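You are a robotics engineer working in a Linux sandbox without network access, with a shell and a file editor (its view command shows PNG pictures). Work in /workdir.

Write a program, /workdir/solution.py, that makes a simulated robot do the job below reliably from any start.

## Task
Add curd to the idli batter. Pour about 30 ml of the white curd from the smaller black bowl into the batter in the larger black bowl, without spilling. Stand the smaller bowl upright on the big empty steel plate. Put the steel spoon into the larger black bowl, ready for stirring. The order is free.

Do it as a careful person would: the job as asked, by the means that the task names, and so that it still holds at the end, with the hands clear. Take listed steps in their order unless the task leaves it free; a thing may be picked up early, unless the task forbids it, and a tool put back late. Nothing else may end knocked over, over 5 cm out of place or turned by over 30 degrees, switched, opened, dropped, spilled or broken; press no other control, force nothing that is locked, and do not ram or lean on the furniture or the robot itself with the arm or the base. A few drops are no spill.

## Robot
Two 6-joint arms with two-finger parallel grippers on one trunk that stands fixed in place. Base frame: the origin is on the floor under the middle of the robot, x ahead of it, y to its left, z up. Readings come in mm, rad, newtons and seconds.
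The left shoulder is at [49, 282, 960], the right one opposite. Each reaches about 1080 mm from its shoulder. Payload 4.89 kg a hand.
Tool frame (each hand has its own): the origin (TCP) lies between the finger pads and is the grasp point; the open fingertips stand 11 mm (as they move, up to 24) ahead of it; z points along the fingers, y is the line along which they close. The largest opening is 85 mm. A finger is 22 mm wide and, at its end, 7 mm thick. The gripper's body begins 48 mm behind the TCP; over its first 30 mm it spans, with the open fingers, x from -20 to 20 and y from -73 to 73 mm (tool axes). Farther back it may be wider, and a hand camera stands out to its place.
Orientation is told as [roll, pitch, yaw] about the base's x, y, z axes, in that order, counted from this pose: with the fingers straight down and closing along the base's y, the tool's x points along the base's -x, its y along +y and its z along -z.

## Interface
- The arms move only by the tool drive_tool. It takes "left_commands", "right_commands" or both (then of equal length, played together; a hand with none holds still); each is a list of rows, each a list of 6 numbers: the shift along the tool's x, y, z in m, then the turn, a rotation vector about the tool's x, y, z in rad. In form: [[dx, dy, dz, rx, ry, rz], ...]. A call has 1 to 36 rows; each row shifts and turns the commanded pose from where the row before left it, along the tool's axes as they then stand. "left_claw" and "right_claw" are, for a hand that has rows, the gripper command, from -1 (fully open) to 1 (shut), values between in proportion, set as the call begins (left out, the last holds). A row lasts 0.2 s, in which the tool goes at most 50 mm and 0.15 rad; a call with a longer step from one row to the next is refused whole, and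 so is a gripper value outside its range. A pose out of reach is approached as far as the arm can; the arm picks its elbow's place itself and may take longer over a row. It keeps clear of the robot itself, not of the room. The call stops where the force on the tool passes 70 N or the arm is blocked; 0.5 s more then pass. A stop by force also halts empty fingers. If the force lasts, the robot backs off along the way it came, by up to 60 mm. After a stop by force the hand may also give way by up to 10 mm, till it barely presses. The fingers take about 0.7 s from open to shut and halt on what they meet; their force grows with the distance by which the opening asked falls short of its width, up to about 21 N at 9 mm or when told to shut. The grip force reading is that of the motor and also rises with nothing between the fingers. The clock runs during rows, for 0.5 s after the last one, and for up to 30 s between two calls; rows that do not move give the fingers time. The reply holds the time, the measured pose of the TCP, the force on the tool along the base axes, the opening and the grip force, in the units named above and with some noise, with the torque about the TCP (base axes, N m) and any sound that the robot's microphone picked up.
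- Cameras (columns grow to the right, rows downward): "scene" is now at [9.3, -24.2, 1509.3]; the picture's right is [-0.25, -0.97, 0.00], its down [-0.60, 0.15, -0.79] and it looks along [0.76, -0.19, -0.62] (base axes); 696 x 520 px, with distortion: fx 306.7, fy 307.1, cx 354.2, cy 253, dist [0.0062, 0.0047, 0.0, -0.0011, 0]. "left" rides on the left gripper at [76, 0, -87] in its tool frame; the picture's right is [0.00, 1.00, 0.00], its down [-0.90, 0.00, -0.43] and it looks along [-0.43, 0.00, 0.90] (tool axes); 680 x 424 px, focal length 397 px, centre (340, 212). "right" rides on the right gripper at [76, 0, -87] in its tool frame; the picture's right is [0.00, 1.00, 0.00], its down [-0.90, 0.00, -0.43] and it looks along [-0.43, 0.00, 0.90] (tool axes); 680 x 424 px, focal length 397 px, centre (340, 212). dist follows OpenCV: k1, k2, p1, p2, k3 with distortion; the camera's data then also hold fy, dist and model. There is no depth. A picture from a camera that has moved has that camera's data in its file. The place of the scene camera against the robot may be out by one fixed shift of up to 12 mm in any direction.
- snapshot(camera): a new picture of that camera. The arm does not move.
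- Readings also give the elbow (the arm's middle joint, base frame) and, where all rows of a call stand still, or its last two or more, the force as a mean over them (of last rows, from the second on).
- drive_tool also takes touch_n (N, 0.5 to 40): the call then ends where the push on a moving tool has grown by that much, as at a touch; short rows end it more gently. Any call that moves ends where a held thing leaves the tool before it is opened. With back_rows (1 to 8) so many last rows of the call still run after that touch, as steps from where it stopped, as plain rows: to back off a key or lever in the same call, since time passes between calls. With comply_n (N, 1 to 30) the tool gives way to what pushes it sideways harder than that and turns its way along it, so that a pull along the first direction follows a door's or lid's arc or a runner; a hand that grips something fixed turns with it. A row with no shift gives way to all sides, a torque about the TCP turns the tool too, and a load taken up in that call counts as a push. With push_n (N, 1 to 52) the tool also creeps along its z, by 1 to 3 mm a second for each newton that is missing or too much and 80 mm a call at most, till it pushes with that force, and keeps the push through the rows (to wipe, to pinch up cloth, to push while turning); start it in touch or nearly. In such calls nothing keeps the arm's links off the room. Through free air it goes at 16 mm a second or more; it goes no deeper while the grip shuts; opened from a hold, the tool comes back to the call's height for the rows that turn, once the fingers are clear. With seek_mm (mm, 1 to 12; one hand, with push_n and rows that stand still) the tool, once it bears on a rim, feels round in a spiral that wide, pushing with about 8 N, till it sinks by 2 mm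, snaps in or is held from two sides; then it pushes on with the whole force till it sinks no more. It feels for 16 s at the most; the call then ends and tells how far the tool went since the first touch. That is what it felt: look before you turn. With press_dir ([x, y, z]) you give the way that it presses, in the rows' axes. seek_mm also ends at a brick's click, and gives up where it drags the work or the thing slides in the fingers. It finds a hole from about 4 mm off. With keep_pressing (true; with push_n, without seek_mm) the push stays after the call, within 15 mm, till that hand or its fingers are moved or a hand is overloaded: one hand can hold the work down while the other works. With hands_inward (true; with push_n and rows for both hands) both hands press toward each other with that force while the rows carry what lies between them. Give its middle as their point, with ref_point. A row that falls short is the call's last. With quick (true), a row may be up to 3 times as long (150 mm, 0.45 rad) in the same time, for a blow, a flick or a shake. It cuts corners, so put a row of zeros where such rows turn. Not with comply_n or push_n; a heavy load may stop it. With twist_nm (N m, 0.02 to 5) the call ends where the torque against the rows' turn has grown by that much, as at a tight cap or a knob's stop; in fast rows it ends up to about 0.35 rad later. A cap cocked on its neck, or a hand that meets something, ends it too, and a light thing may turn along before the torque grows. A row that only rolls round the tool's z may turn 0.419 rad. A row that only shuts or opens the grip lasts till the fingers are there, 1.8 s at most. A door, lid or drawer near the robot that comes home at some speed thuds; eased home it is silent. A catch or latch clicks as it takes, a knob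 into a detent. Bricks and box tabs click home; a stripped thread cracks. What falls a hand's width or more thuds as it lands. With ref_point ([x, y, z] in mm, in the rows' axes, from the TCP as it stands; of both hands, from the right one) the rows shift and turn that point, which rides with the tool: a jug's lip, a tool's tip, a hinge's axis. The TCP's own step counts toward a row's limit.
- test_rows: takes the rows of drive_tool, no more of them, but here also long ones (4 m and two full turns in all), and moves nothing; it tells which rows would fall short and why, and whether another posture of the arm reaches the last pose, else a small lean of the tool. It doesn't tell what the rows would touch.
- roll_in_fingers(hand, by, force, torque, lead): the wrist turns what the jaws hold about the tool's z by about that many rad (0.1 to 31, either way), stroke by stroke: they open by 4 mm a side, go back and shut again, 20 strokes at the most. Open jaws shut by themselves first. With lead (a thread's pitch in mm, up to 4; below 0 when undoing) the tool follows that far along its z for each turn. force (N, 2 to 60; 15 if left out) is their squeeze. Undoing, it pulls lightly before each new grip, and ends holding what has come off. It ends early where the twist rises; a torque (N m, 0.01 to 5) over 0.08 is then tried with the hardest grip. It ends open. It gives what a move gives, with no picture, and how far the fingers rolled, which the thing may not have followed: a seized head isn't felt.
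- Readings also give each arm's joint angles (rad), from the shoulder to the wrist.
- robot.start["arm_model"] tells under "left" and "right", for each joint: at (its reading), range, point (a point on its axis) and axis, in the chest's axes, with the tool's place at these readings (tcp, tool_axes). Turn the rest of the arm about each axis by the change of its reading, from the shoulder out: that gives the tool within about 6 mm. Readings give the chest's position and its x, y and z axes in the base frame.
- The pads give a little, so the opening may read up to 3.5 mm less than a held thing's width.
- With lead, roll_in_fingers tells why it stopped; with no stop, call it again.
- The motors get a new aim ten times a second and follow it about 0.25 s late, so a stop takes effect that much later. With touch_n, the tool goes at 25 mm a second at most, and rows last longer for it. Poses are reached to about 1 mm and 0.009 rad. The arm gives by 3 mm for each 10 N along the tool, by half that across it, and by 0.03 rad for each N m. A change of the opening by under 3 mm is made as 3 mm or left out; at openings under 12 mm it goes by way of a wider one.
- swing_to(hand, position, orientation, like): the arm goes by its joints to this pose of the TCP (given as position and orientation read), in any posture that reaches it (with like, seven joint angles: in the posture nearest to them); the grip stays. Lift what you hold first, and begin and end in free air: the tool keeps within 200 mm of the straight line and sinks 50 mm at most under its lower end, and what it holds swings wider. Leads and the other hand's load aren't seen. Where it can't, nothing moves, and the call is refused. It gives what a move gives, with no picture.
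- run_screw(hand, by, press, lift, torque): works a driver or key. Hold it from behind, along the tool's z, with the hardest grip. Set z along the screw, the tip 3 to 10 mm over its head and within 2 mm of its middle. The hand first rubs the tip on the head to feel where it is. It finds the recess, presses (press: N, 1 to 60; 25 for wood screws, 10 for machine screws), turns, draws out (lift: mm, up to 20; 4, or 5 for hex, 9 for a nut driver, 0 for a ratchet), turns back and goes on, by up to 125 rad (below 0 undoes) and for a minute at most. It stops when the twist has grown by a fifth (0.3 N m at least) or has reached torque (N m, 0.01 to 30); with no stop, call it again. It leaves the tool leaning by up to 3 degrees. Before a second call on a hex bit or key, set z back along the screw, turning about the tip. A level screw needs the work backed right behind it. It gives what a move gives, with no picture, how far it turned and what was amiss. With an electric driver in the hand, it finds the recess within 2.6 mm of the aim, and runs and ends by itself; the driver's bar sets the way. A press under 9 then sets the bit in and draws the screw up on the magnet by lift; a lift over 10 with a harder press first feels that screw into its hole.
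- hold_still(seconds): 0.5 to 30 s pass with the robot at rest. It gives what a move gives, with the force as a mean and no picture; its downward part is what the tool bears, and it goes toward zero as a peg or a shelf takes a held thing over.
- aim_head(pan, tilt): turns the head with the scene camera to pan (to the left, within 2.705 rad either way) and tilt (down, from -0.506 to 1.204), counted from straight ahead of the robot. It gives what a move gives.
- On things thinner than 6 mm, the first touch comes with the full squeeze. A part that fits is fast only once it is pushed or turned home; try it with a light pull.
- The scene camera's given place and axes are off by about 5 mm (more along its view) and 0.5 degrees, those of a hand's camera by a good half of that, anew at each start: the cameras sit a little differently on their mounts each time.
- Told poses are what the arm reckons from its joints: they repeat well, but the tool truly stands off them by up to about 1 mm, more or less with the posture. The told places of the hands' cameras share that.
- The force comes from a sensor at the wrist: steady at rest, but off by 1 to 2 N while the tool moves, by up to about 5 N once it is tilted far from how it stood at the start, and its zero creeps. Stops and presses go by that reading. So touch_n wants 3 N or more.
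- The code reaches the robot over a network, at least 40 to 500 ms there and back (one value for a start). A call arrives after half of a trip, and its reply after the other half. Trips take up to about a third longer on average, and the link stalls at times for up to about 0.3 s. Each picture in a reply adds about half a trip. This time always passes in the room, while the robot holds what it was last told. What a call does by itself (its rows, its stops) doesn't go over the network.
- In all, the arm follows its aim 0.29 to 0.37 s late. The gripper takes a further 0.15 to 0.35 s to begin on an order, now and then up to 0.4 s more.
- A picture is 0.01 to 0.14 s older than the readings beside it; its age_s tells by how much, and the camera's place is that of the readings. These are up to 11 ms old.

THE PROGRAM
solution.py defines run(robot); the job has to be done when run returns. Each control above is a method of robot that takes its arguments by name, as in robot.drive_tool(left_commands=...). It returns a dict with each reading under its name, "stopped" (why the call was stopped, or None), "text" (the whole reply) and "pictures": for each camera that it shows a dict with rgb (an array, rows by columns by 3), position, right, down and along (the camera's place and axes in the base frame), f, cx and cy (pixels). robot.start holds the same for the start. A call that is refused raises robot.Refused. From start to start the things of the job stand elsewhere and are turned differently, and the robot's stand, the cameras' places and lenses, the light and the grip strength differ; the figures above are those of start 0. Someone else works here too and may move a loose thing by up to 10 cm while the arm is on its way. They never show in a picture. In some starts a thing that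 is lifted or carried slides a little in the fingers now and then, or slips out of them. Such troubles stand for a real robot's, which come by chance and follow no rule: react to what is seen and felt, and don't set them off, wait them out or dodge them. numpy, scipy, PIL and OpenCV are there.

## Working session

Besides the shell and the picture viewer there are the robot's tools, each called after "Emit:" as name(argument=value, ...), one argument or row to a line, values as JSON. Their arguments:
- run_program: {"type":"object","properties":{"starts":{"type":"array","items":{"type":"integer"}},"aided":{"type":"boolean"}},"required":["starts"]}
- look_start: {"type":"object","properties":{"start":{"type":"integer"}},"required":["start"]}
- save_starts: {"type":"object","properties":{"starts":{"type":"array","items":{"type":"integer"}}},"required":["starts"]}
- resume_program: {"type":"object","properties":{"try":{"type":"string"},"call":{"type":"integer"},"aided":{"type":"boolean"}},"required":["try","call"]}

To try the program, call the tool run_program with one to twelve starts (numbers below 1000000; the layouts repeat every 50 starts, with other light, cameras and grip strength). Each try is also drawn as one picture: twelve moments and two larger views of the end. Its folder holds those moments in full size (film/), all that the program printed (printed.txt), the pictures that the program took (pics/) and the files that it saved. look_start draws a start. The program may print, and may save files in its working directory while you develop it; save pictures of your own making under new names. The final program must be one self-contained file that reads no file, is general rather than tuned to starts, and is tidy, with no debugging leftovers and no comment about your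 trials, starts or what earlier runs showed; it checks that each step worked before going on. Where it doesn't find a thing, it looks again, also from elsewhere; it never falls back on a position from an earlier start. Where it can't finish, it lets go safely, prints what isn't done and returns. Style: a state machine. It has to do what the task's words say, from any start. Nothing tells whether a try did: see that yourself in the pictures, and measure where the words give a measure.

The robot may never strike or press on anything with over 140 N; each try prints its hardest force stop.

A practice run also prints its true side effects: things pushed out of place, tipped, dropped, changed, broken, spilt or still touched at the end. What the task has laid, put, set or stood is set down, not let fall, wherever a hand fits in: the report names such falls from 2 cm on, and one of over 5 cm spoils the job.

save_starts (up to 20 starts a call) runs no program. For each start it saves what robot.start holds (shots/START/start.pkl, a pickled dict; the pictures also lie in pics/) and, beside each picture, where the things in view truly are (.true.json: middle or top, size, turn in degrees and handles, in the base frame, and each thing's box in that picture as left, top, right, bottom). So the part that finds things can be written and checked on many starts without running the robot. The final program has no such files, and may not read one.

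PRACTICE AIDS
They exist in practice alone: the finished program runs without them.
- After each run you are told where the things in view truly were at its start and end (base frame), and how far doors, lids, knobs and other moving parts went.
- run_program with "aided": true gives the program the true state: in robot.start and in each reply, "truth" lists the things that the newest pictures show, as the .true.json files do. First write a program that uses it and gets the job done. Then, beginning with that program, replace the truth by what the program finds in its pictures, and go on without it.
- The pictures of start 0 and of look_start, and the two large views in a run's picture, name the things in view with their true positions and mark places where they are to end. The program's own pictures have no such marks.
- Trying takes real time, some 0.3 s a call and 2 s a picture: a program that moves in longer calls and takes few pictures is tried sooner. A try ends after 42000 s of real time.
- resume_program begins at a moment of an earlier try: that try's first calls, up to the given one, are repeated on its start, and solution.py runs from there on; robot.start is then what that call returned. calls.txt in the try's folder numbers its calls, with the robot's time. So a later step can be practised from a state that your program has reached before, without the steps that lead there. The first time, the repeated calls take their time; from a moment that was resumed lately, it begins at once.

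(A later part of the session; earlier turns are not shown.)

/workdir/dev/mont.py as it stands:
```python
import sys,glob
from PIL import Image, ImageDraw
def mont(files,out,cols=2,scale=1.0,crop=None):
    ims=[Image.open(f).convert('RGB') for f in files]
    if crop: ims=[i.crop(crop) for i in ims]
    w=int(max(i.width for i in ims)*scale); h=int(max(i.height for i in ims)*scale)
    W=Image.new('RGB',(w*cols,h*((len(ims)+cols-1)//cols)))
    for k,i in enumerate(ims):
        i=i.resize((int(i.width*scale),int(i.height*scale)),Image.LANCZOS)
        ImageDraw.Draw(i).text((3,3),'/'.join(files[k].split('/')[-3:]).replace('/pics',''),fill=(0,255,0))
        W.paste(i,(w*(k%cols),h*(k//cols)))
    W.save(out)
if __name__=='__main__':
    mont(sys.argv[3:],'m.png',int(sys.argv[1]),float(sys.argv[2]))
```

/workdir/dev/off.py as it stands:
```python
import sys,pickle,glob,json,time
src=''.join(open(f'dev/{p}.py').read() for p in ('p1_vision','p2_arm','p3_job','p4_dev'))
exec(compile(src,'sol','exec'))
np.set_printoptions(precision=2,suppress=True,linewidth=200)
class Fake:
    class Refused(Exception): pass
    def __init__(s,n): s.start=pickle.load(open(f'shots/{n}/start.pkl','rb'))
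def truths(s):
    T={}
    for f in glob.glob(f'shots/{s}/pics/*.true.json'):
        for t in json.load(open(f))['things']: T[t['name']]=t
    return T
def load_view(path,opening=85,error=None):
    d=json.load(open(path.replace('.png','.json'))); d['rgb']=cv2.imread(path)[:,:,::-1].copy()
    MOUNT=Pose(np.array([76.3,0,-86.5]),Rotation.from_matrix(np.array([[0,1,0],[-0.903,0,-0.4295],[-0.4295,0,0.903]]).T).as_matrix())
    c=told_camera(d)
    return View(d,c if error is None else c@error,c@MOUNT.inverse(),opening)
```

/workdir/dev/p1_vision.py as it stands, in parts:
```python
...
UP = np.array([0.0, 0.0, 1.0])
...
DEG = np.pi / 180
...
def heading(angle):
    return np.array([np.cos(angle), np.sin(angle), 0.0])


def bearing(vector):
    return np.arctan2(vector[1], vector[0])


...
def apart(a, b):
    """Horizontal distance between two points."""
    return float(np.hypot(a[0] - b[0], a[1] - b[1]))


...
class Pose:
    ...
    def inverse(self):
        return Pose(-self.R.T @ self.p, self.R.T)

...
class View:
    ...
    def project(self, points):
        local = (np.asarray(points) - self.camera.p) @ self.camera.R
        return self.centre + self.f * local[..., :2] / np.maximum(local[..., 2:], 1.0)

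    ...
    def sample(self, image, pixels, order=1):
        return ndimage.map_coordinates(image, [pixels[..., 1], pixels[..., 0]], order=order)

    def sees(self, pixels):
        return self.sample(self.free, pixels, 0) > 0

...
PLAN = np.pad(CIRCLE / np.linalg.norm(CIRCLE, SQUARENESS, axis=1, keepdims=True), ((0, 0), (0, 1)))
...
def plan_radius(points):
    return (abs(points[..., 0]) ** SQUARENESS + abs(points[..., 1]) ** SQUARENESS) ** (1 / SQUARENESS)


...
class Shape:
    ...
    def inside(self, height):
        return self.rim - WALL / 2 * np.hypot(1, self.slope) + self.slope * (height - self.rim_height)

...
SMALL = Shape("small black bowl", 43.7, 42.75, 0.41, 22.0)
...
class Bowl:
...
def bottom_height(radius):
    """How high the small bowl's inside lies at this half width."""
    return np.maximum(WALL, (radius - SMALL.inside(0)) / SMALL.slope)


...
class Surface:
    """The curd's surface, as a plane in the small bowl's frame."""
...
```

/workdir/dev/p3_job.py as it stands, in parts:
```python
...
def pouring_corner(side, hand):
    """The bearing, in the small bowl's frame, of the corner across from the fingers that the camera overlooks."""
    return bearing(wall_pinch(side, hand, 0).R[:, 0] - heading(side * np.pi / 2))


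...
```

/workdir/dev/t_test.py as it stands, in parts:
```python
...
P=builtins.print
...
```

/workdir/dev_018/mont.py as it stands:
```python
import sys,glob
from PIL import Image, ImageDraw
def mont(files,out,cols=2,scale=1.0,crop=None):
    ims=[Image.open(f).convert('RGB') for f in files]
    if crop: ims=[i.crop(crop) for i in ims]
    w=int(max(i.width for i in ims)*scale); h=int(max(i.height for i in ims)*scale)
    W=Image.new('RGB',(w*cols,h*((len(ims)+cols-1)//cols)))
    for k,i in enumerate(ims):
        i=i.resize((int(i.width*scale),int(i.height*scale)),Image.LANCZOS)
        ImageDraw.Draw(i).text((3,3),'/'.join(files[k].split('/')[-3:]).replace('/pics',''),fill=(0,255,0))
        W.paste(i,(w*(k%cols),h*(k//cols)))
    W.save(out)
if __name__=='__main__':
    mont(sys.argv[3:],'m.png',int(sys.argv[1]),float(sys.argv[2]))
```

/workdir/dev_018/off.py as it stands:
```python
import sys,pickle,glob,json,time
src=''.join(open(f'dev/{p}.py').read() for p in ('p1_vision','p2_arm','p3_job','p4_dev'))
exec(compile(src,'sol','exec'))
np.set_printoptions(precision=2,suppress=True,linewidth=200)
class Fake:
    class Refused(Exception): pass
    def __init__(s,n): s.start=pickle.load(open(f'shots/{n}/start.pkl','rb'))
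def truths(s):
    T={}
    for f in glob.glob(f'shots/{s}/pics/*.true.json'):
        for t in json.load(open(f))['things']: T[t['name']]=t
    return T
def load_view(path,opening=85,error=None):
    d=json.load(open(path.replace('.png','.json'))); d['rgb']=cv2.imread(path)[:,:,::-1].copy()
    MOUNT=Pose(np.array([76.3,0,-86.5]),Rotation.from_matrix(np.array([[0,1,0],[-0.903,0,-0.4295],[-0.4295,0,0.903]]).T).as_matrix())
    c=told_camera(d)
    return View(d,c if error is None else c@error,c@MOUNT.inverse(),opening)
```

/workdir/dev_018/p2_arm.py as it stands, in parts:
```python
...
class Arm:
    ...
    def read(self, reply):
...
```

View /workdir/m.png

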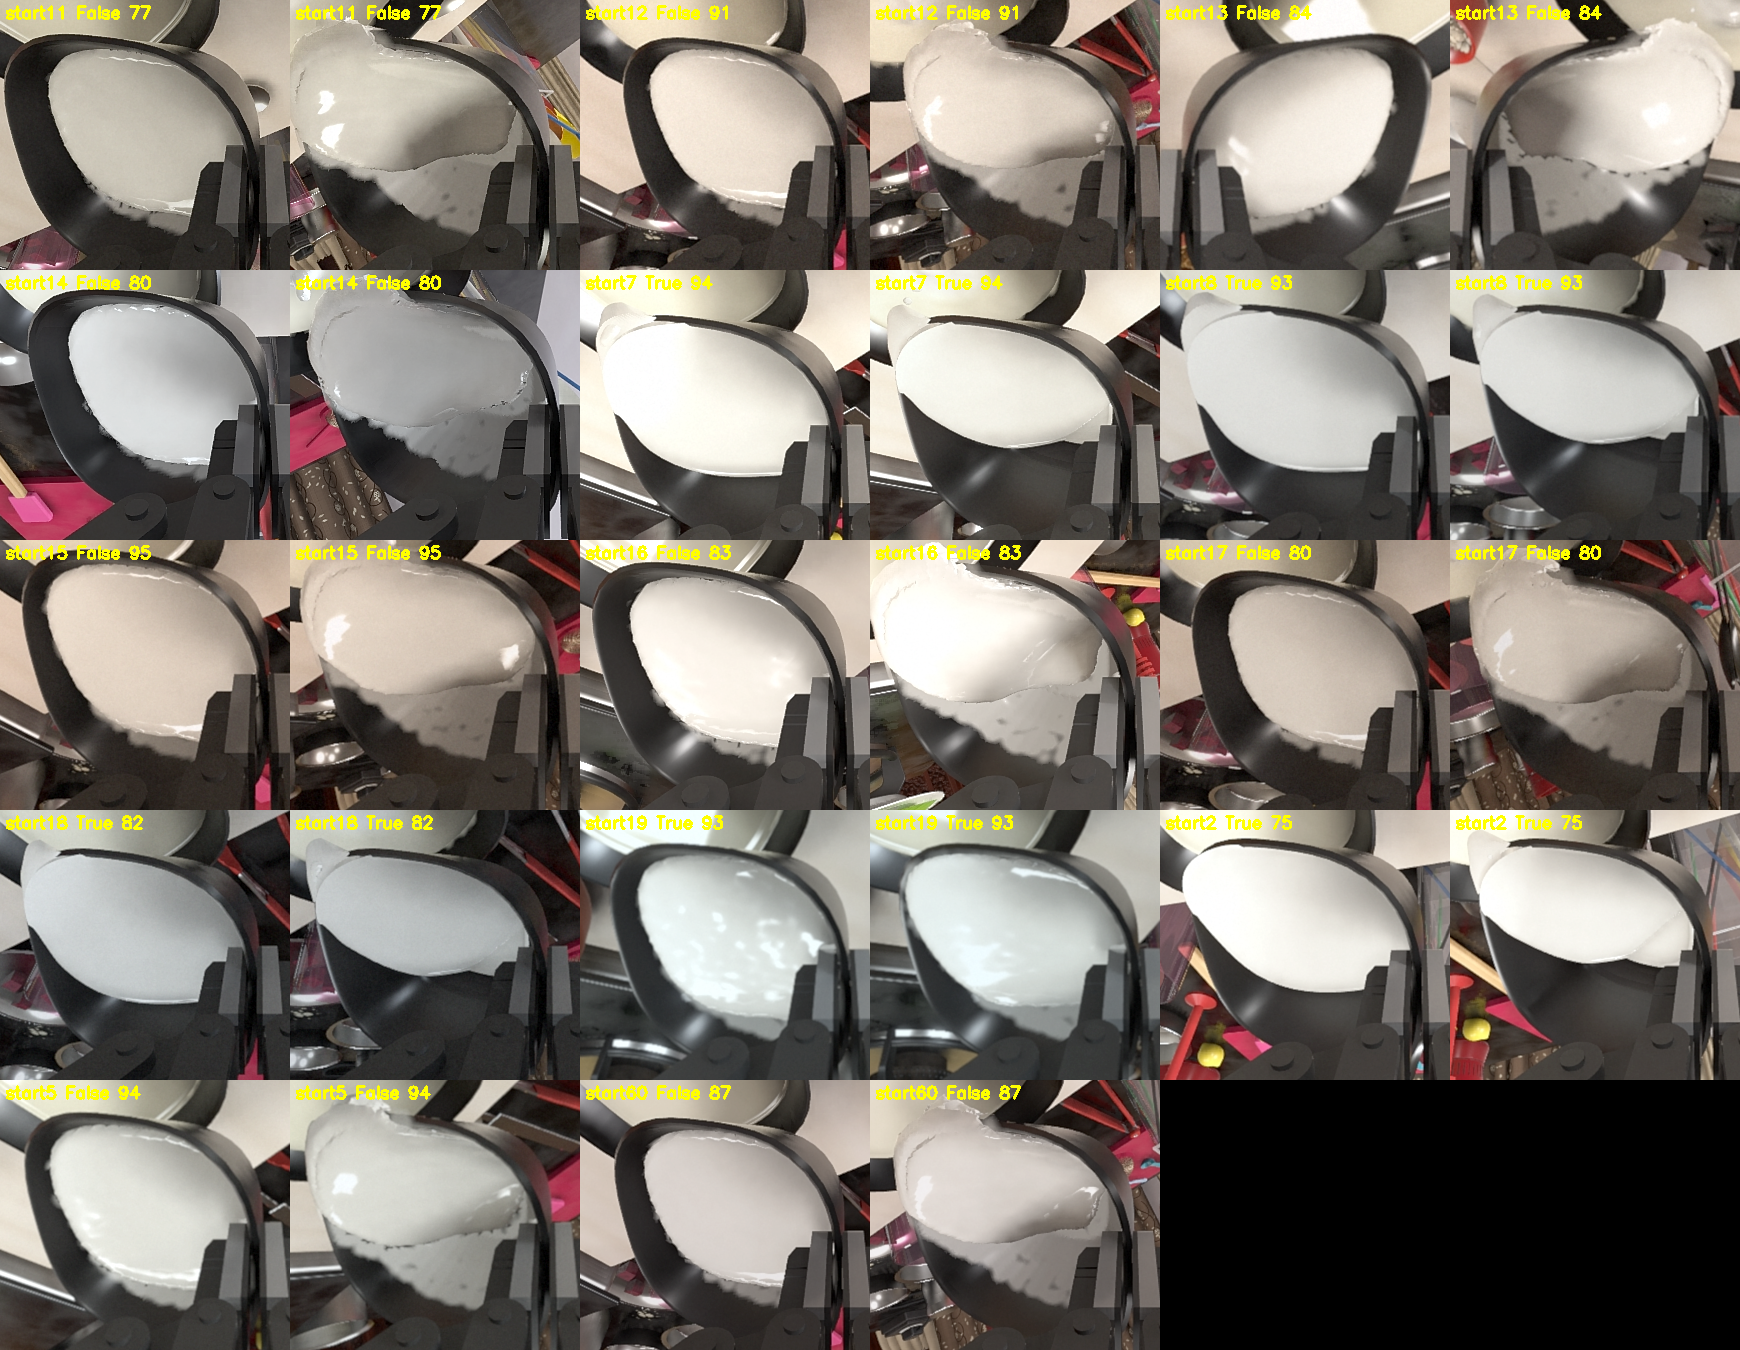

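```bash
cd /workdir; cat > dev/t_test2.py <<'EOF'
exec(open('dev/t_test.py').read())
def wall_samples(view, bowl):
    radii = np.arange(SMALL.inside(SMALL.rim_height - 2), 0, -0.12)
    points = PLAN[:, None] * radii[:, None] + UP * bottom_height(radii)[:, None]
    eye = bowl.pose.inverse()(view.camera.p)
    at_rim = eye + (points - eye) * (SMALL.rim_height - eye[2]) / (points[..., 2:] - eye[2])
    pixels = view.project(bowl.pose(points))
    in_sight = (plan_radius(at_rim) < SMALL.rim - 3) & view.sees(pixels)
    grey = view.sample(view.grey, pixels)
    rim=view.project(bowl.pose(PLAN * (SMALL.rim - 0.3) + UP * SMALL.rim_height))
    black, white = np.percentile(grey[in_sight], (2, 85))
    return points,in_sight,grey < black + 0.36 * (white - black),black,white
for c in cases:
  P(c['run'],c['n'],c['pour'],c['curd'],end=' ')
  for v in (c['view'],c['view2']):
    b=Bowl(SMALL,v.tool@c['held']); pts,ins,bare,bl,wh=wall_samples(v,b)
    lv=np.arange(15,35,.1); level=np.interp(c['curd'],[Surface(l,np.zeros(2)).millilitres for l in lv],lv)
    d=heading(pouring_corner(*c['pinch'])); al=pts@d
    use=ins&(al>0)&(pts[...,2]>level-2)
    S=np.arange(0,35,1.)
    ag=[((pts[...,2]>level+np.tan(s*DEG)*al)==bare)[use].mean() for s in S]
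    band=ins&(pts[...,2]>level+np.tan(12*DEG)*al)&(pts[...,2]<level+np.tan(20*DEG)*al)
    P('| slant',S[np.argmax(ag)],'agree %.2f'%max(ag),'band',band.sum(),'bare %.2f'%bare[band].mean(),'bw %.2f %.2f'%(bl,wh),end=' ')
  P()
EOF
python dev/t_test2.py
```

```text
019_start11 0 ('71.81', 'False', '6.57') 77.28 | slant 9.0 agree 0.97 band 500 bare 0.99 bw 0.07 0.68 | slant 27.0 agree 0.97 band 500 bare 0.02 bw 0.12 0.70 
019_start12 0 ('57.81', 'False', '9.23') 90.89 | slant 10.0 agree 0.97 band 331 bare 1.00 bw 0.11 0.85 | slant 28.0 agree 0.98 band 331 bare 0.00 bw 0.29 0.78 
019_start12 1 ('61.87', 'False', '31.11') 90.89 | slant 21.0 agree 0.93 band 332 bare 0.09 bw 0.12 0.73 | slant 22.0 agree 0.95 band 332 bare 0.08 bw 0.13 0.76 
019_start13 0 ('63.71', 'False', '7.53') 84.38 | slant 9.0 agree 0.95 band 421 bare 0.98 bw 0.14 0.90 | slant 30.0 agree 0.96 band 421 bare 0.01 bw 0.21 0.72 
019_start14 0 ('68.33', 'False', '10.2') 80.33 | slant 11.0 agree 0.97 band 475 bare 0.97 bw 0.11 0.80 | slant 26.0 agree 0.97 band 475 bare 0.01 bw 0.13 0.56 
019_start7 0 ('40.83', 'True', '25.26') 93.58 | slant 25.0 agree 1.00 band 297 bare 0.00 bw 0.17 0.96 | slant 16.0 agree 0.87 band 297 bare 0.42 bw 0.13 0.90 
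019_start8 0 ('40.86', 'True', '25.58') 93.46 | slant 24.0 agree 0.99 band 299 bare 0.00 bw 0.14 0.79 | slant 16.0 agree 0.87 band 299 bare 0.44 bw 0.10 0.79 
020_start15 0 ('57.63', 'False', '9.76') 94.64 | slant 11.0 agree 0.94 band 290 bare 0.98 bw 0.10 0.77 | slant 22.0 agree 0.98 band 290 bare 0.04 bw 0.28 0.73 
020_start16 0 ('67.02', 'False', '8.64') 82.8 | slant 10.0 agree 0.96 band 442 bare 0.98 bw 0.12 0.95 | slant 31.0 agree 1.00 band 442 bare 0.00 bw 0.33 0.92 
020_start17 0 ('69.82', 'False', '8.47') 79.81 | slant 9.0 agree 0.93 band 477 bare 0.99 bw 0.08 0.70 | slant 32.0 agree 0.99 band 477 bare 0.00 bw 0.12 0.65 
020_start18 0 ('42.99', 'True', '26.05') 82.45 | slant 24.0 agree 0.99 band 441 bare 0.01 bw 0.12 0.72 | slant 18.0 agree 0.87 band 441 bare 0.24 bw 0.08 0.67 
020_start19 0 ('38.68', 'True', '26.87') 93.03 | slant 10.0 agree 0.92 band 302 bare 0.96 bw 0.14 0.90 | slant 19.0 agree 0.99 band 302 bare 0.10 bw 0.43 0.83 
020_start19 1 ('38.68', 'True', '33.04') 93.03 | slant 14.0 agree 0.90 band 302 bare 0.68 bw 0.28 0.91 | slant 18.0 agree 0.98 band 302 bare 0.17 bw 0.40 0.84 
020_start19 2 ('40.6', 'True', '22.07') 93.03 | slant 11.0 agree 0.92 band 302 bare 0.96 bw 0.15 0.92 | slant 15.0 agree 0.94 band 302 bare 0.52 bw 0.26 0.91 
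020_start2 0 ('46.27', 'True', '27.42') 74.96 | slant 24.0 agree 0.98 band 524 bare 0.02 bw 0.15 0.93 | slant 21.0 agree 0.87 band 524 bare 0.18 bw 0.11 0.93 
020_start5 0 ('57.81', 'False', '9.85') 94.32 | slant 11.0 agree 0.96 band 282 bare 0.97 bw 0.14 0.86 | slant 26.0 agree 0.98 band 282 bare 0.04 bw 0.35 0.75 
020_start60 0 ('63.56', 'False', '10.08') 86.59 | slant 10.0 agree 0.97 band 384 bare 0.99 bw 0.09 0.77 | slant 28.0 agree 0.99 band 384 bare 0.00 bw 0.13 0.78 
```

```bash
cd /workdir; awk '/find_spoon/{f=1} f' runs/020_start5/log.txt | cut -c1-200; cat runs/020_start5/printed.txt | cut -c1-200; echo; for r in 020_start17 019_start7; do awk '/find_spoon/{f=1} f' runs/$r/log.txt | cut -c1-200 | grep -v learn; echo; done
```

```text
[87] find_spoon
learn large [733.08 165.3  867.7 ] level 38.12 119 120 0.94
TOP VIEW ml 37.32
spoon 0.68 [ 0.4 -2.8  4. ]
[94] grip_spoon
spoon plans [ 2.42  1.    2.52 -1.  ]
spoon 0.69 [-1.2 -0.4  4. ]
spoon 0.66 [0.4 0.4 4. ]
stopped: stopped in row 12 (left hand): the force on the tool changed by as muc
touch True [-0.41 -0.02  0.2 ] [-0.5 -0.1  0.8]
shut [-0.41 -0.02  0.5 ] [-0.6  0.5  1.9] 9.1
[111] lay_spoon
rest 87.95 0.6
stopped: stopped in row 4 (left hand): the held thing left the tool; the comman
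!! lay_spoon: the left hand did not get where it should (stopped in row 4 (left hand): the held thing left the tool; the commanded pose is now the measured one)
[112] recover
[114] next_task
[114] find_spoon
learn large [732.82 165.08 867.71] level 38.1 118 120 0.94
TOP VIEW ml 37.17
spoon 0.66 [-0.4 -1.2  4. ]
[120] grip_spoon
spoon plans [ 2.43  1.    2.61 -1.  ]
spoon 0.68 [1.2 0.4 4. ]
spoon 0.63 [ 1.2 -0.4  4. ]
stopped: stopped in row 12 (left hand): the force on the tool changed by as muc
touch True [ 0.09  0.3  -0.01] [0.  0.3 0.6]
shut [0.09 0.3  0.29] [-0.4  0.3  1.2] 9.1
[137] lay_spoon
rest 87.95 0.6
stopped: stopped in row 18 (left hand): the held thing left the tool; the comma
!! lay_spoon: the left hand did not get where it should (stopped in row 18 (left hand): the held thing left the tool; the commanded pose is now the measured one)
[141] recover
[141] next_task
[141] find_spoon
learn large [733.11 165.19 867.71] level 38.1 118 120 0.94
TOP VIEW ml 37.14
spoon 0.3 [ 3.6 -2.8  4. ]
spoon 0.25 [3.6 3.6 4. ]
spoon 0.27 [ 1.2 -2.   4. ]
spoon 0.2 [5.2 1.2 4. ]
spoon 0.4 [ 0.4 -4.4  4. ]
spoon 0.3 [-2.  -0.4  4. ]
spoon 0.31 [-0.4 -0.4  4. ]
spoon 0.2 [-1.2  2.8  4. ]
spoon 0.34 [-3.6 -2.   4. ]
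[181] give_up
[181] recover
[181] next_task
[181] finish
!! Not done: putting the spoon into the large bowl.
curd 94.32 94.32 0.0
[58.4] POUR tilt 57.81 runny False 9.85 ([728.0, 207.0, 967.0], 57)
SLID 15.89 12.08 [ 0.64 -0.94  0.52]
About 34 ml of curd have been poured.
curd left 54.94 31.74
TOP VIEW ml 37.32
lay_spoon: the left hand did not get where it should (stopped in row 4 (left hand): the held thing left the tool; the commanded pose is now the measured one)
TOP VIEW ml 37.17
lay_spoon: the left hand did not get where it should (stopped in row 18 (left hand): the held thing left the tool; the commanded pose is now the measured one)
TOP VIEW ml 37.14
Not done: putting the spoon into the large bowl.

[95] find_spoon
TOP VIEW ml 14.3
spoon 0.57 [-2. -2.  4.]
[102] grip_spoon
spoon plans [ 0.56  1.    0.08 -1.  ]
spoon 0.54 [-0.4 -2.8  4. ]
spoon 0.59 [-0.4 -2.   4. ]
stopped: stopped in row 14 (left hand): the force on the tool changed by as muc
touch True [ 0.71 -0.09 -2.81] [0.4 0.  0.4]
shut [ 0.81 -0.09 -2.51] [0.4 0.1 1.2] 9.4
[122] lay_spoon
rest 66.46 0.08
stopped: stopped in row 4 (left hand): the held thing left the tool; the comman
!! lay_spoon: the left hand did not get where it should (stopped in row 4 (left hand): the held thing left the tool; the commanded pose is now the measured one)
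[124] recover
[125] next_task
[125] find_spoon
TOP VIEW ml 14.3
spoon 0.65 [-0.4 -0.4  4. ]
[136] grip_spoon
spoon plans [ 0.56  1.    0.08 -1.  ]
spoon 0.57 [-0.4 -2.8  4. ]
spoon 0.58 [-1.2 -1.2  4. ]
stopped: stopped in row 14 (left hand): the force on the tool changed by as muc
touch True [ 0.33  0.24 -2.8 ] [-0.3 -0.2  0.6]
shut [ 0.33  0.14 -2.5 ] [-0.2 -0.4  1.1] 9.4
[156] lay_spoon
rest 66.43 0.08
laid [-1.3  1.2 -0.9] [ 0.53  1.14 -0.48] 9.0 ([718.0, 272.0, 921.0], 40)
confirm large [-0.33 -1.84 -0.02] 35.08 17 0 1.0 0.94
[169] check_spoon
confirm large [ 0.27 -0.09  0.27] 35.12 103 109 0.88 0.82
handle 0.96 [ 3.2 12.   0. ] 0.0
[177] next_task
[177] finish

[84] find_spoon
TOP VIEW ml 23.3
spoon 0.54 [-2.   0.4  4. ]
[91] grip_spoon
spoon plans [ 0.66  1.    0.18 -1.  ]
spoon 0.51 [-2.  -1.2  4. ]
spoon 0.69 [-2.8 -1.2  4. ]
stopped: stopped in row 13 (left hand): the force on the tool changed by as muc
touch True [ 0.13  0.08 -0.02] [0.1 0.5 0.4]
shut [0.13 0.08 0.38] [0.3 0.6 1.2] 9.4
[112] lay_spoon
rest 79.08 0.18
stopped: stopped in row 5 (left hand): the held thing left the tool; the comman
!! lay_spoon: the left hand did not get where it should (stopped in row 5 (left hand): the held thing left the tool; the commanded pose is now the measured one)
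[113] recover
[115] next_task
[115] find_spoon
TOP VIEW ml 23.26
spoon 0.59 [-2.  -1.2  4. ]
[127] grip_spoon
spoon plans [ 0.66  1.    0.18 -1.  ]
spoon 0.51 [2.  1.2 4. ]
spoon 0.66 [-2.  -0.4  4. ]
stopped: stopped in row 14 (left hand): the force on the tool changed by as muc
touch True [-0.35 -0.45 -0.32] [0.1 0.1 0.4]
shut [-0.45 -0.45 -0.02] [-0.3 -0.1  1. ] 9.4
[147] lay_spoon
rest 79.08 0.18
laid [ 0.6 -0.5  2. ] [ 0.23  0.53 -0.3 ] 9.4 ([737.0, 197.0, 913.0], 39)
confirm large [-0.07 -0.63 -0.1 ] 36.39 21 4 0.96 1.0
[160] check_spoon
confirm large [ 0.13 -0.04  0.18] 36.31 110 115 0.94 0.9
handle 0.94 [-0.   3.2  0. ] 0.0
[168] next_task
[168] finish
```

View /workdir/runs/020_start5/film.png

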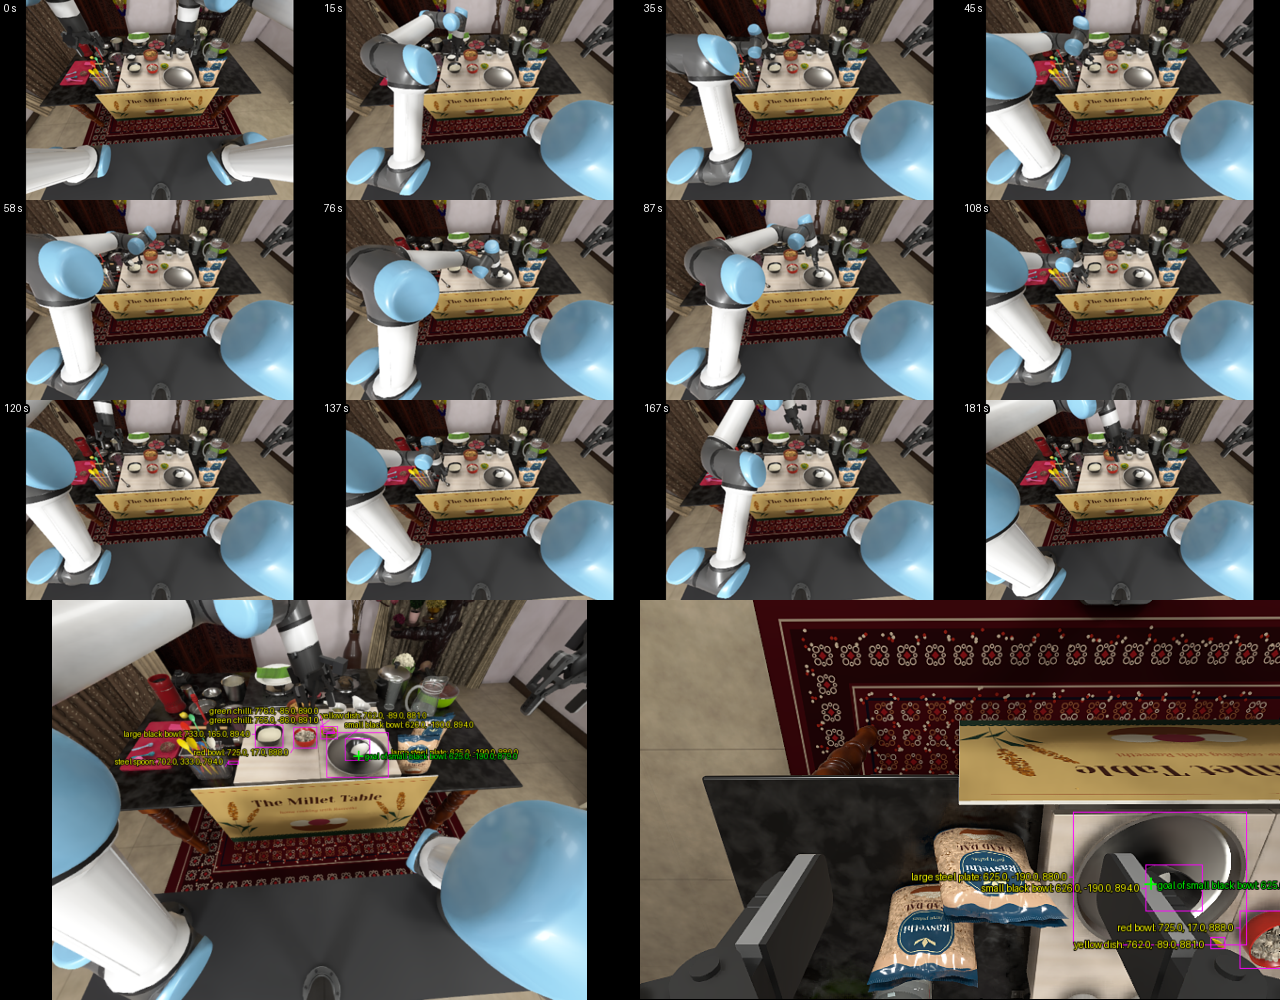

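```bash
cd /workdir; ls shots; cat > dev/t_lay.py <<'EOF'
exec(open('dev/off.py').read())
import builtins,os
P=builtins.print
for s in sorted(map(int,os.listdir('shots'))):
    if s>=20: continue
    T=truths(s)
    try: sp,L,pl=T['steel spoon'],T['large black bowl'],T['large steel plate']
    except KeyError as e: P(s,'missing',e); continue
    a=np.array(sp['centre']);b=np.array(L['centre']);p=np.array(pl['centre'])
    P(s,'spoon-plate',(a-p)[:2],'large-plate',(b-p)[:2],'dist %.0f'%apart(a,b),'bearing to spoon %.0f'%(bearing(a-b)/DEG),{k:v for k,v in sp.items() if k in('turn','size')}, 'plate',p[:2])
P(sp)
EOF
python dev/t_lay.py; grep -h "^rest\|^spoon plans" runs/019_*/log.txt runs/020_*/log.txt | uniq | head -40
```

```text
0
1
10
11
12
13
14
15
16
17
18
19
2
3
4
5
50
51
52
53
54
55
56
57
58
59
6
60
61
62
63
64
65
66
67
68
69
7
8
9
0 spoon-plate [-36. 380.] large-plate [116. 372.] dist 152 bearing to spoon 177 {'size': [135.0, 27.0, 7.0]} plate [ 675. -240.]
1 spoon-plate [-16. 325.] large-plate [143. 347.] dist 161 bearing to spoon -172 {'size': [135.0, 27.0, 7.0]} plate [ 625. -190.]
2 spoon-plate [-55. 305.] large-plate [129. 392.] dist 204 bearing to spoon -155 {'size': [135.0, 27.0, 7.0]} plate [ 575. -140.]
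3 spoon-plate [-16. 213.] large-plate [113. 373.] dist 206 bearing to spoon -129 {'size': [135.0, 27.0, 7.0]} plate [ 575. -190.]
4 spoon-plate [-17. 380.] large-plate [113. 387.] dist 130 bearing to spoon -177 {'size': [135.0, 27.0, 7.0]} plate [ 625. -140.]
5 spoon-plate [-28. 426.] large-plate [108. 355.] dist 153 bearing to spoon 152 {'size': [135.0, 27.0, 7.0]} plate [ 625. -190.]
6 spoon-plate [-62. 211.] large-plate [ 87. 337.] dist 195 bearing to spoon -140 {'size': [135.0, 27.0, 7.0]} plate [ 675. -190.]
7 spoon-plate [-57. 286.] large-plate [105. 351.] dist 175 bearing to spoon -158 {'size': [135.0, 27.0, 7.0]} plate [ 625. -190.]
8 spoon-plate [-27. 396.] large-plate [119. 337.] dist 157 bearing to spoon 158 {'size': [135.0, 27.0, 7.0]} plate [ 575. -140.]
9 spoon-plate [-65. 417.] large-plate [117. 389.] dist 184 bearing to spoon 171 {'size': [135.0, 27.0, 7.0]} plate [ 675. -140.]
10 spoon-plate [-10. 453.] large-plate [121. 350.] dist 167 bearing to spoon 142 {'size': [135.0, 27.0, 7.0]} plate [ 575. -190.]
11 spoon-plate [ 19. 427.] large-plate [-27. 310.] dist 126 bearing to spoon 69 {'size': [135.0, 27.0, 7.0]} plate [ 625. -190.]
12 spoon-plate [-27. 358.] large-plate [106. 343.] dist 134 bearing to spoon 174 {'size': [135.0, 27.0, 7.0]} plate [ 675. -190.]
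13 spoon-plate [-61. 371.] large-plate [119. 395.] dist 182 bearing to spoon -172 {'size': [135.0, 27.0, 7.0]} plate [ 675. -190.]
14 spoon-plate [-45. 415.] large-plate [ 99. 396.] dist 145 bearing to spoon 172 {'size': [135.0, 27.0, 7.0]} plate [ 575. -190.]
15 spoon-plate [-18. 410.] large-plate [140. 353.] dist 168 bearing to spoon 160 {'size': [135.0, 27.0, 7.0]} plate [ 675. -140.]
16 spoon-plate [ 57. 387.] large-plate [165. 312.] dist 131 bearing to spoon 145 {'size': [135.0, 27.0, 7.0]} plate [ 625. -240.]
17 spoon-plate [-63. 284.] large-plate [125. 371.] dist 207 bearing to spoon -155 {'size': [135.0, 27.0, 7.0]} plate [ 575. -140.]
18 spoon-plate [-36. 251.] large-plate [139. 407.] dist 234 bearing to spoon -138 {'size': [135.0, 27.0, 7.0]} plate [ 575. -240.]
19 spoon-plate [-18. 305.] large-plate [165. 312.] dist 183 bearing to spoon -178 {'size': [135.0, 27.0, 7.0]} plate [ 625. -190.]
{'name': 'steel spoon', 'centre': [607.0, 115.0, 872.0], 'size': [135.0, 27.0, 7.0], 'yaw': -14.0, 'tilt': 0, 'foot_top_z': [868.0, 875.0], 'box': [173, 160, 198, 260]}
spoon plans [ 3.34  1.     inf -1.  ]
rest 56.51 0.57
spoon plans [ 0.78  1.    1.67 -1.  ]
rest 65.33 0.56
spoon plans [ 0.78  1.    0.3  -1.  ]
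rest 101.75 0.3
spoon plans [ 0.97  1.    1.6  -1.  ]
rest 92.05 0.57
spoon plans [ 0.66  1.    0.18 -1.  ]
rest 79.08 0.18
spoon plans [ 0.66  1.    0.18 -1.  ]
rest 79.08 0.18
spoon plans [ 1.81  1.    2.76 -1.  ]
rest 122.32 0.48
spoon plans [ 2.01  1.    2.27 -1.  ]
rest 89.66 0.58
spoon plans [ 2.4   1.    3.48 -1.  ]
rest 42.14 0.67
spoon plans [ 0.56  1.    0.08 -1.  ]
rest 66.46 0.08
spoon plans [ 0.56  1.    0.08 -1.  ]
rest 66.43 0.08
spoon plans [ 0.67  1.    0.19 -1.  ]
spoon plans [ 0.84  1.    0.15 -1.  ]
spoon plans [ 0.56  1.    0.28 -1.  ]
spoon plans [ 1.03  1.    0.15 -1.  ]
spoon plans [  inf  1.    0.17 -1.  ]
spoon plans [  inf  1.    0.64 -1.  ]
spoon plans [  inf  1.    0.55 -1.  ]
spoon plans [  inf  1.    0.83 -1.  ]
spoon plans [  inf  1.    0.48 -1.  ]
spoon plans [ 0.82  1.    0.04 -1.  ]
rest 171.98 0.04
spoon plans [ 2.42  1.    2.52 -1.  ]
rest 87.95 0.6
spoon plans [ 2.43  1.    2.61 -1.  ]
rest 87.95 0.6
spoon plans [  inf  1.    2.42 -1.  ]
rest 180.14 0.01
```

```bash
cd /workdir; ls runs/020_start5/pics/*_left.png | tail -22 | tr '\n' ' '; python dev/mont.py 3 0.75 $(ls runs/020_start5/pics/*_left.png | tail -18 | head -12)
```

```text
runs/020_start5/pics/042_left.png runs/020_start5/pics/045_left.png runs/020_start5/pics/054_left.png runs/020_start5/pics/057_left.png runs/020_start5/pics/059_left.png runs/020_start5/pics/062_left.png runs/020_start5/pics/064_left.png runs/020_start5/pics/068_left.png runs/020_start5/pics/078_left.png runs/020_start5/pics/081_left.png runs/020_start5/pics/083_left.png runs/020_start5/pics/087_left.png runs/020_start5/pics/096_left.png runs/020_start5/pics/098_left.png runs/020_start5/pics/100_left.png runs/020_start5/pics/103_left.png runs/020_start5/pics/105_left.png runs/020_start5/pics/107_left.png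 runs/020_start5/pics/110_left.png runs/020_start5/pics/112_left.png runs/020_start5/pics/114_left.png runs/020_start5/pics/117_left.png 
```

View /workdir/m.png

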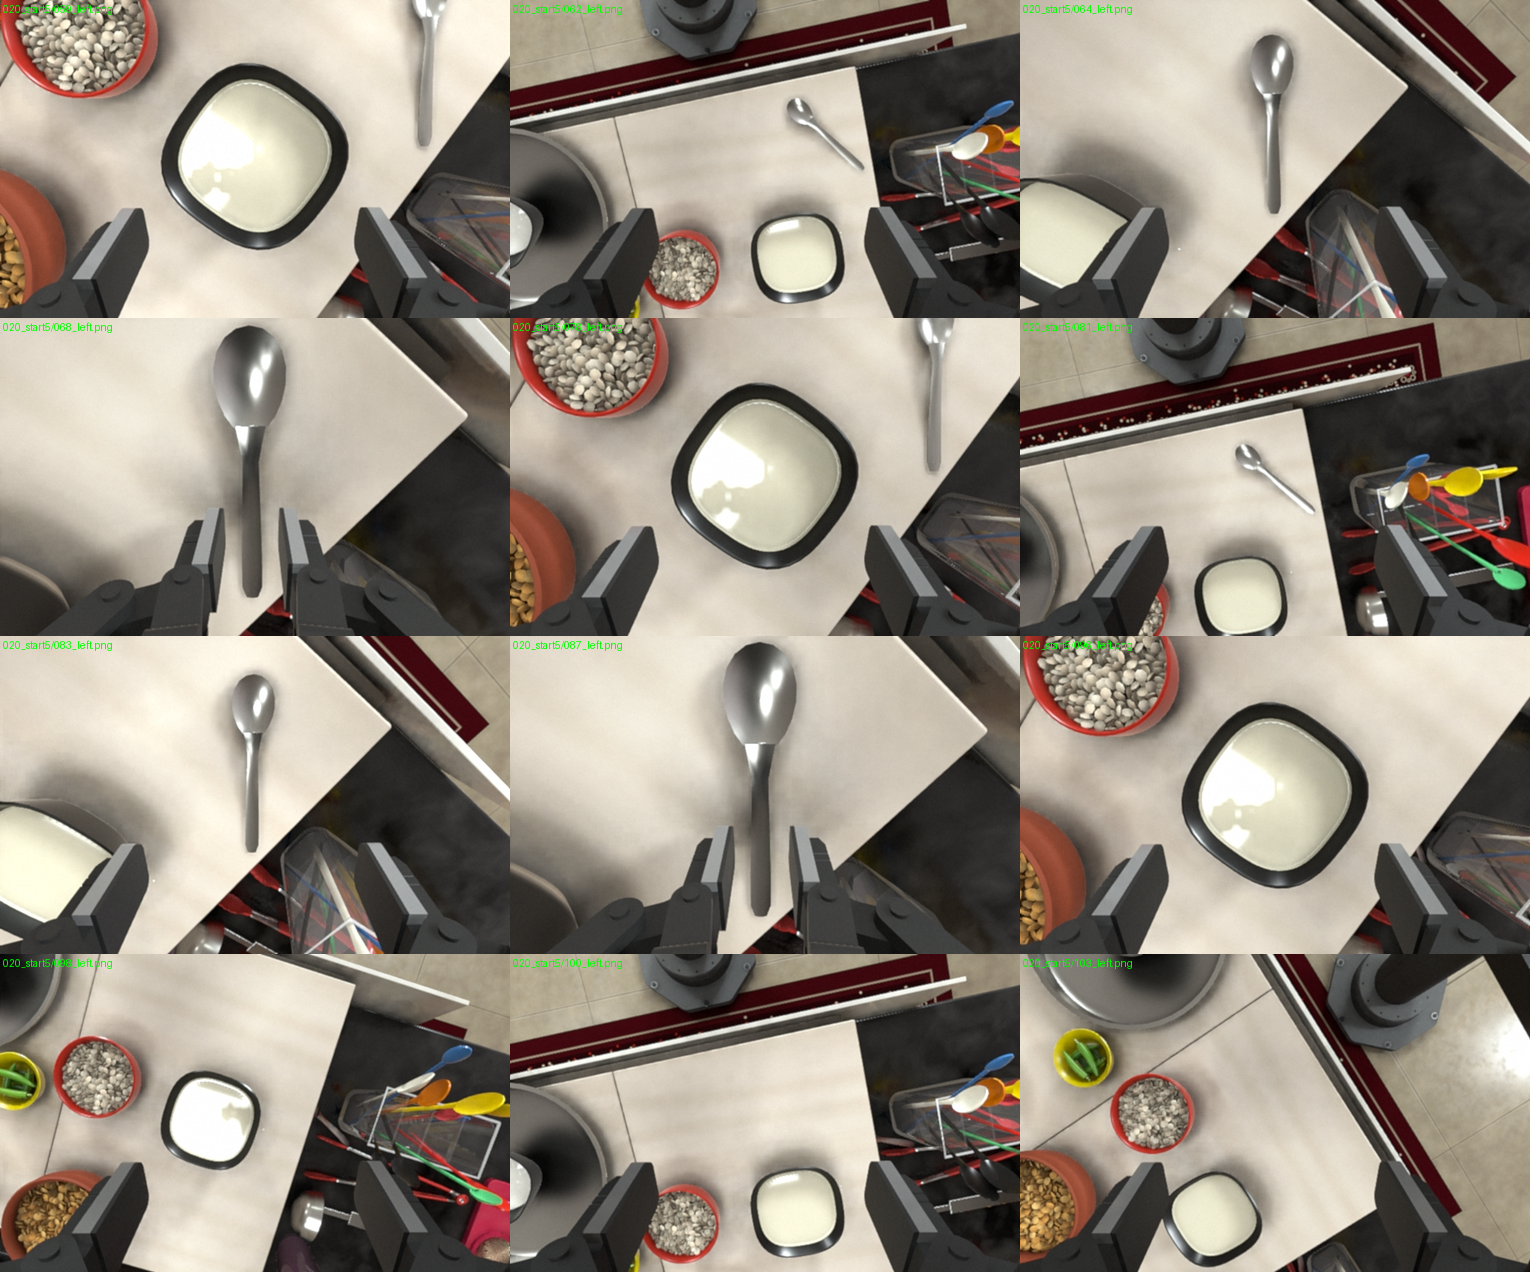

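```bash
cd /workdir; for r in runs/019_* runs/020_*; do echo -n "$r: "; awk '/^\[[0-9]+\] /{st=$2} /^SLID/{ if ($2-$3>2) printf "%s:%.1f ", st, $2-$3 } /left the tool; the comma$/{printf "OUT(%s,row %s) ", st, $5} /not where|not under|not between|not seen/{printf "MOVED(%s) ", st}' $r/log.txt; echo; done; grep -l "left the tool" runs/018_*/printed.txt; grep -h "left the tool" runs/018_*/printed.txt | cut -c1-120
```

```text
runs/019_start11: 
runs/019_start12: lift_bowl:3.0 stand_bowl:3.0 
runs/019_start13: 
runs/019_start14: pour:5.0 
runs/019_start7: 
runs/019_start8: 
runs/020_start15: 
runs/020_start16: 
runs/020_start17: pour:2.7 stand_bowl:6.1 
runs/020_start18: MOVED(grip_spoon) 
runs/020_start19: MOVED(grip_spoon) 
runs/020_start2: 
runs/020_start5: stand_bowl:3.8 OUT(lay_spoon,row 18) 
runs/020_start60: lift_bowl:5.1 aim:4.7 aim:5.2 
runs/018_start10/printed.txt
runs/018_start8/printed.txt
aim: the left hand did not get where it should (stopped in row 5 (left hand): the held thing left the tool; the commande
aim: the left hand did not get where it should (stopped in row 7 (left hand): the held thing left the tool; the commande
lay_spoon: the left hand did not get where it should (stopped in row 6 (left hand): the held thing left the tool; the co
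```

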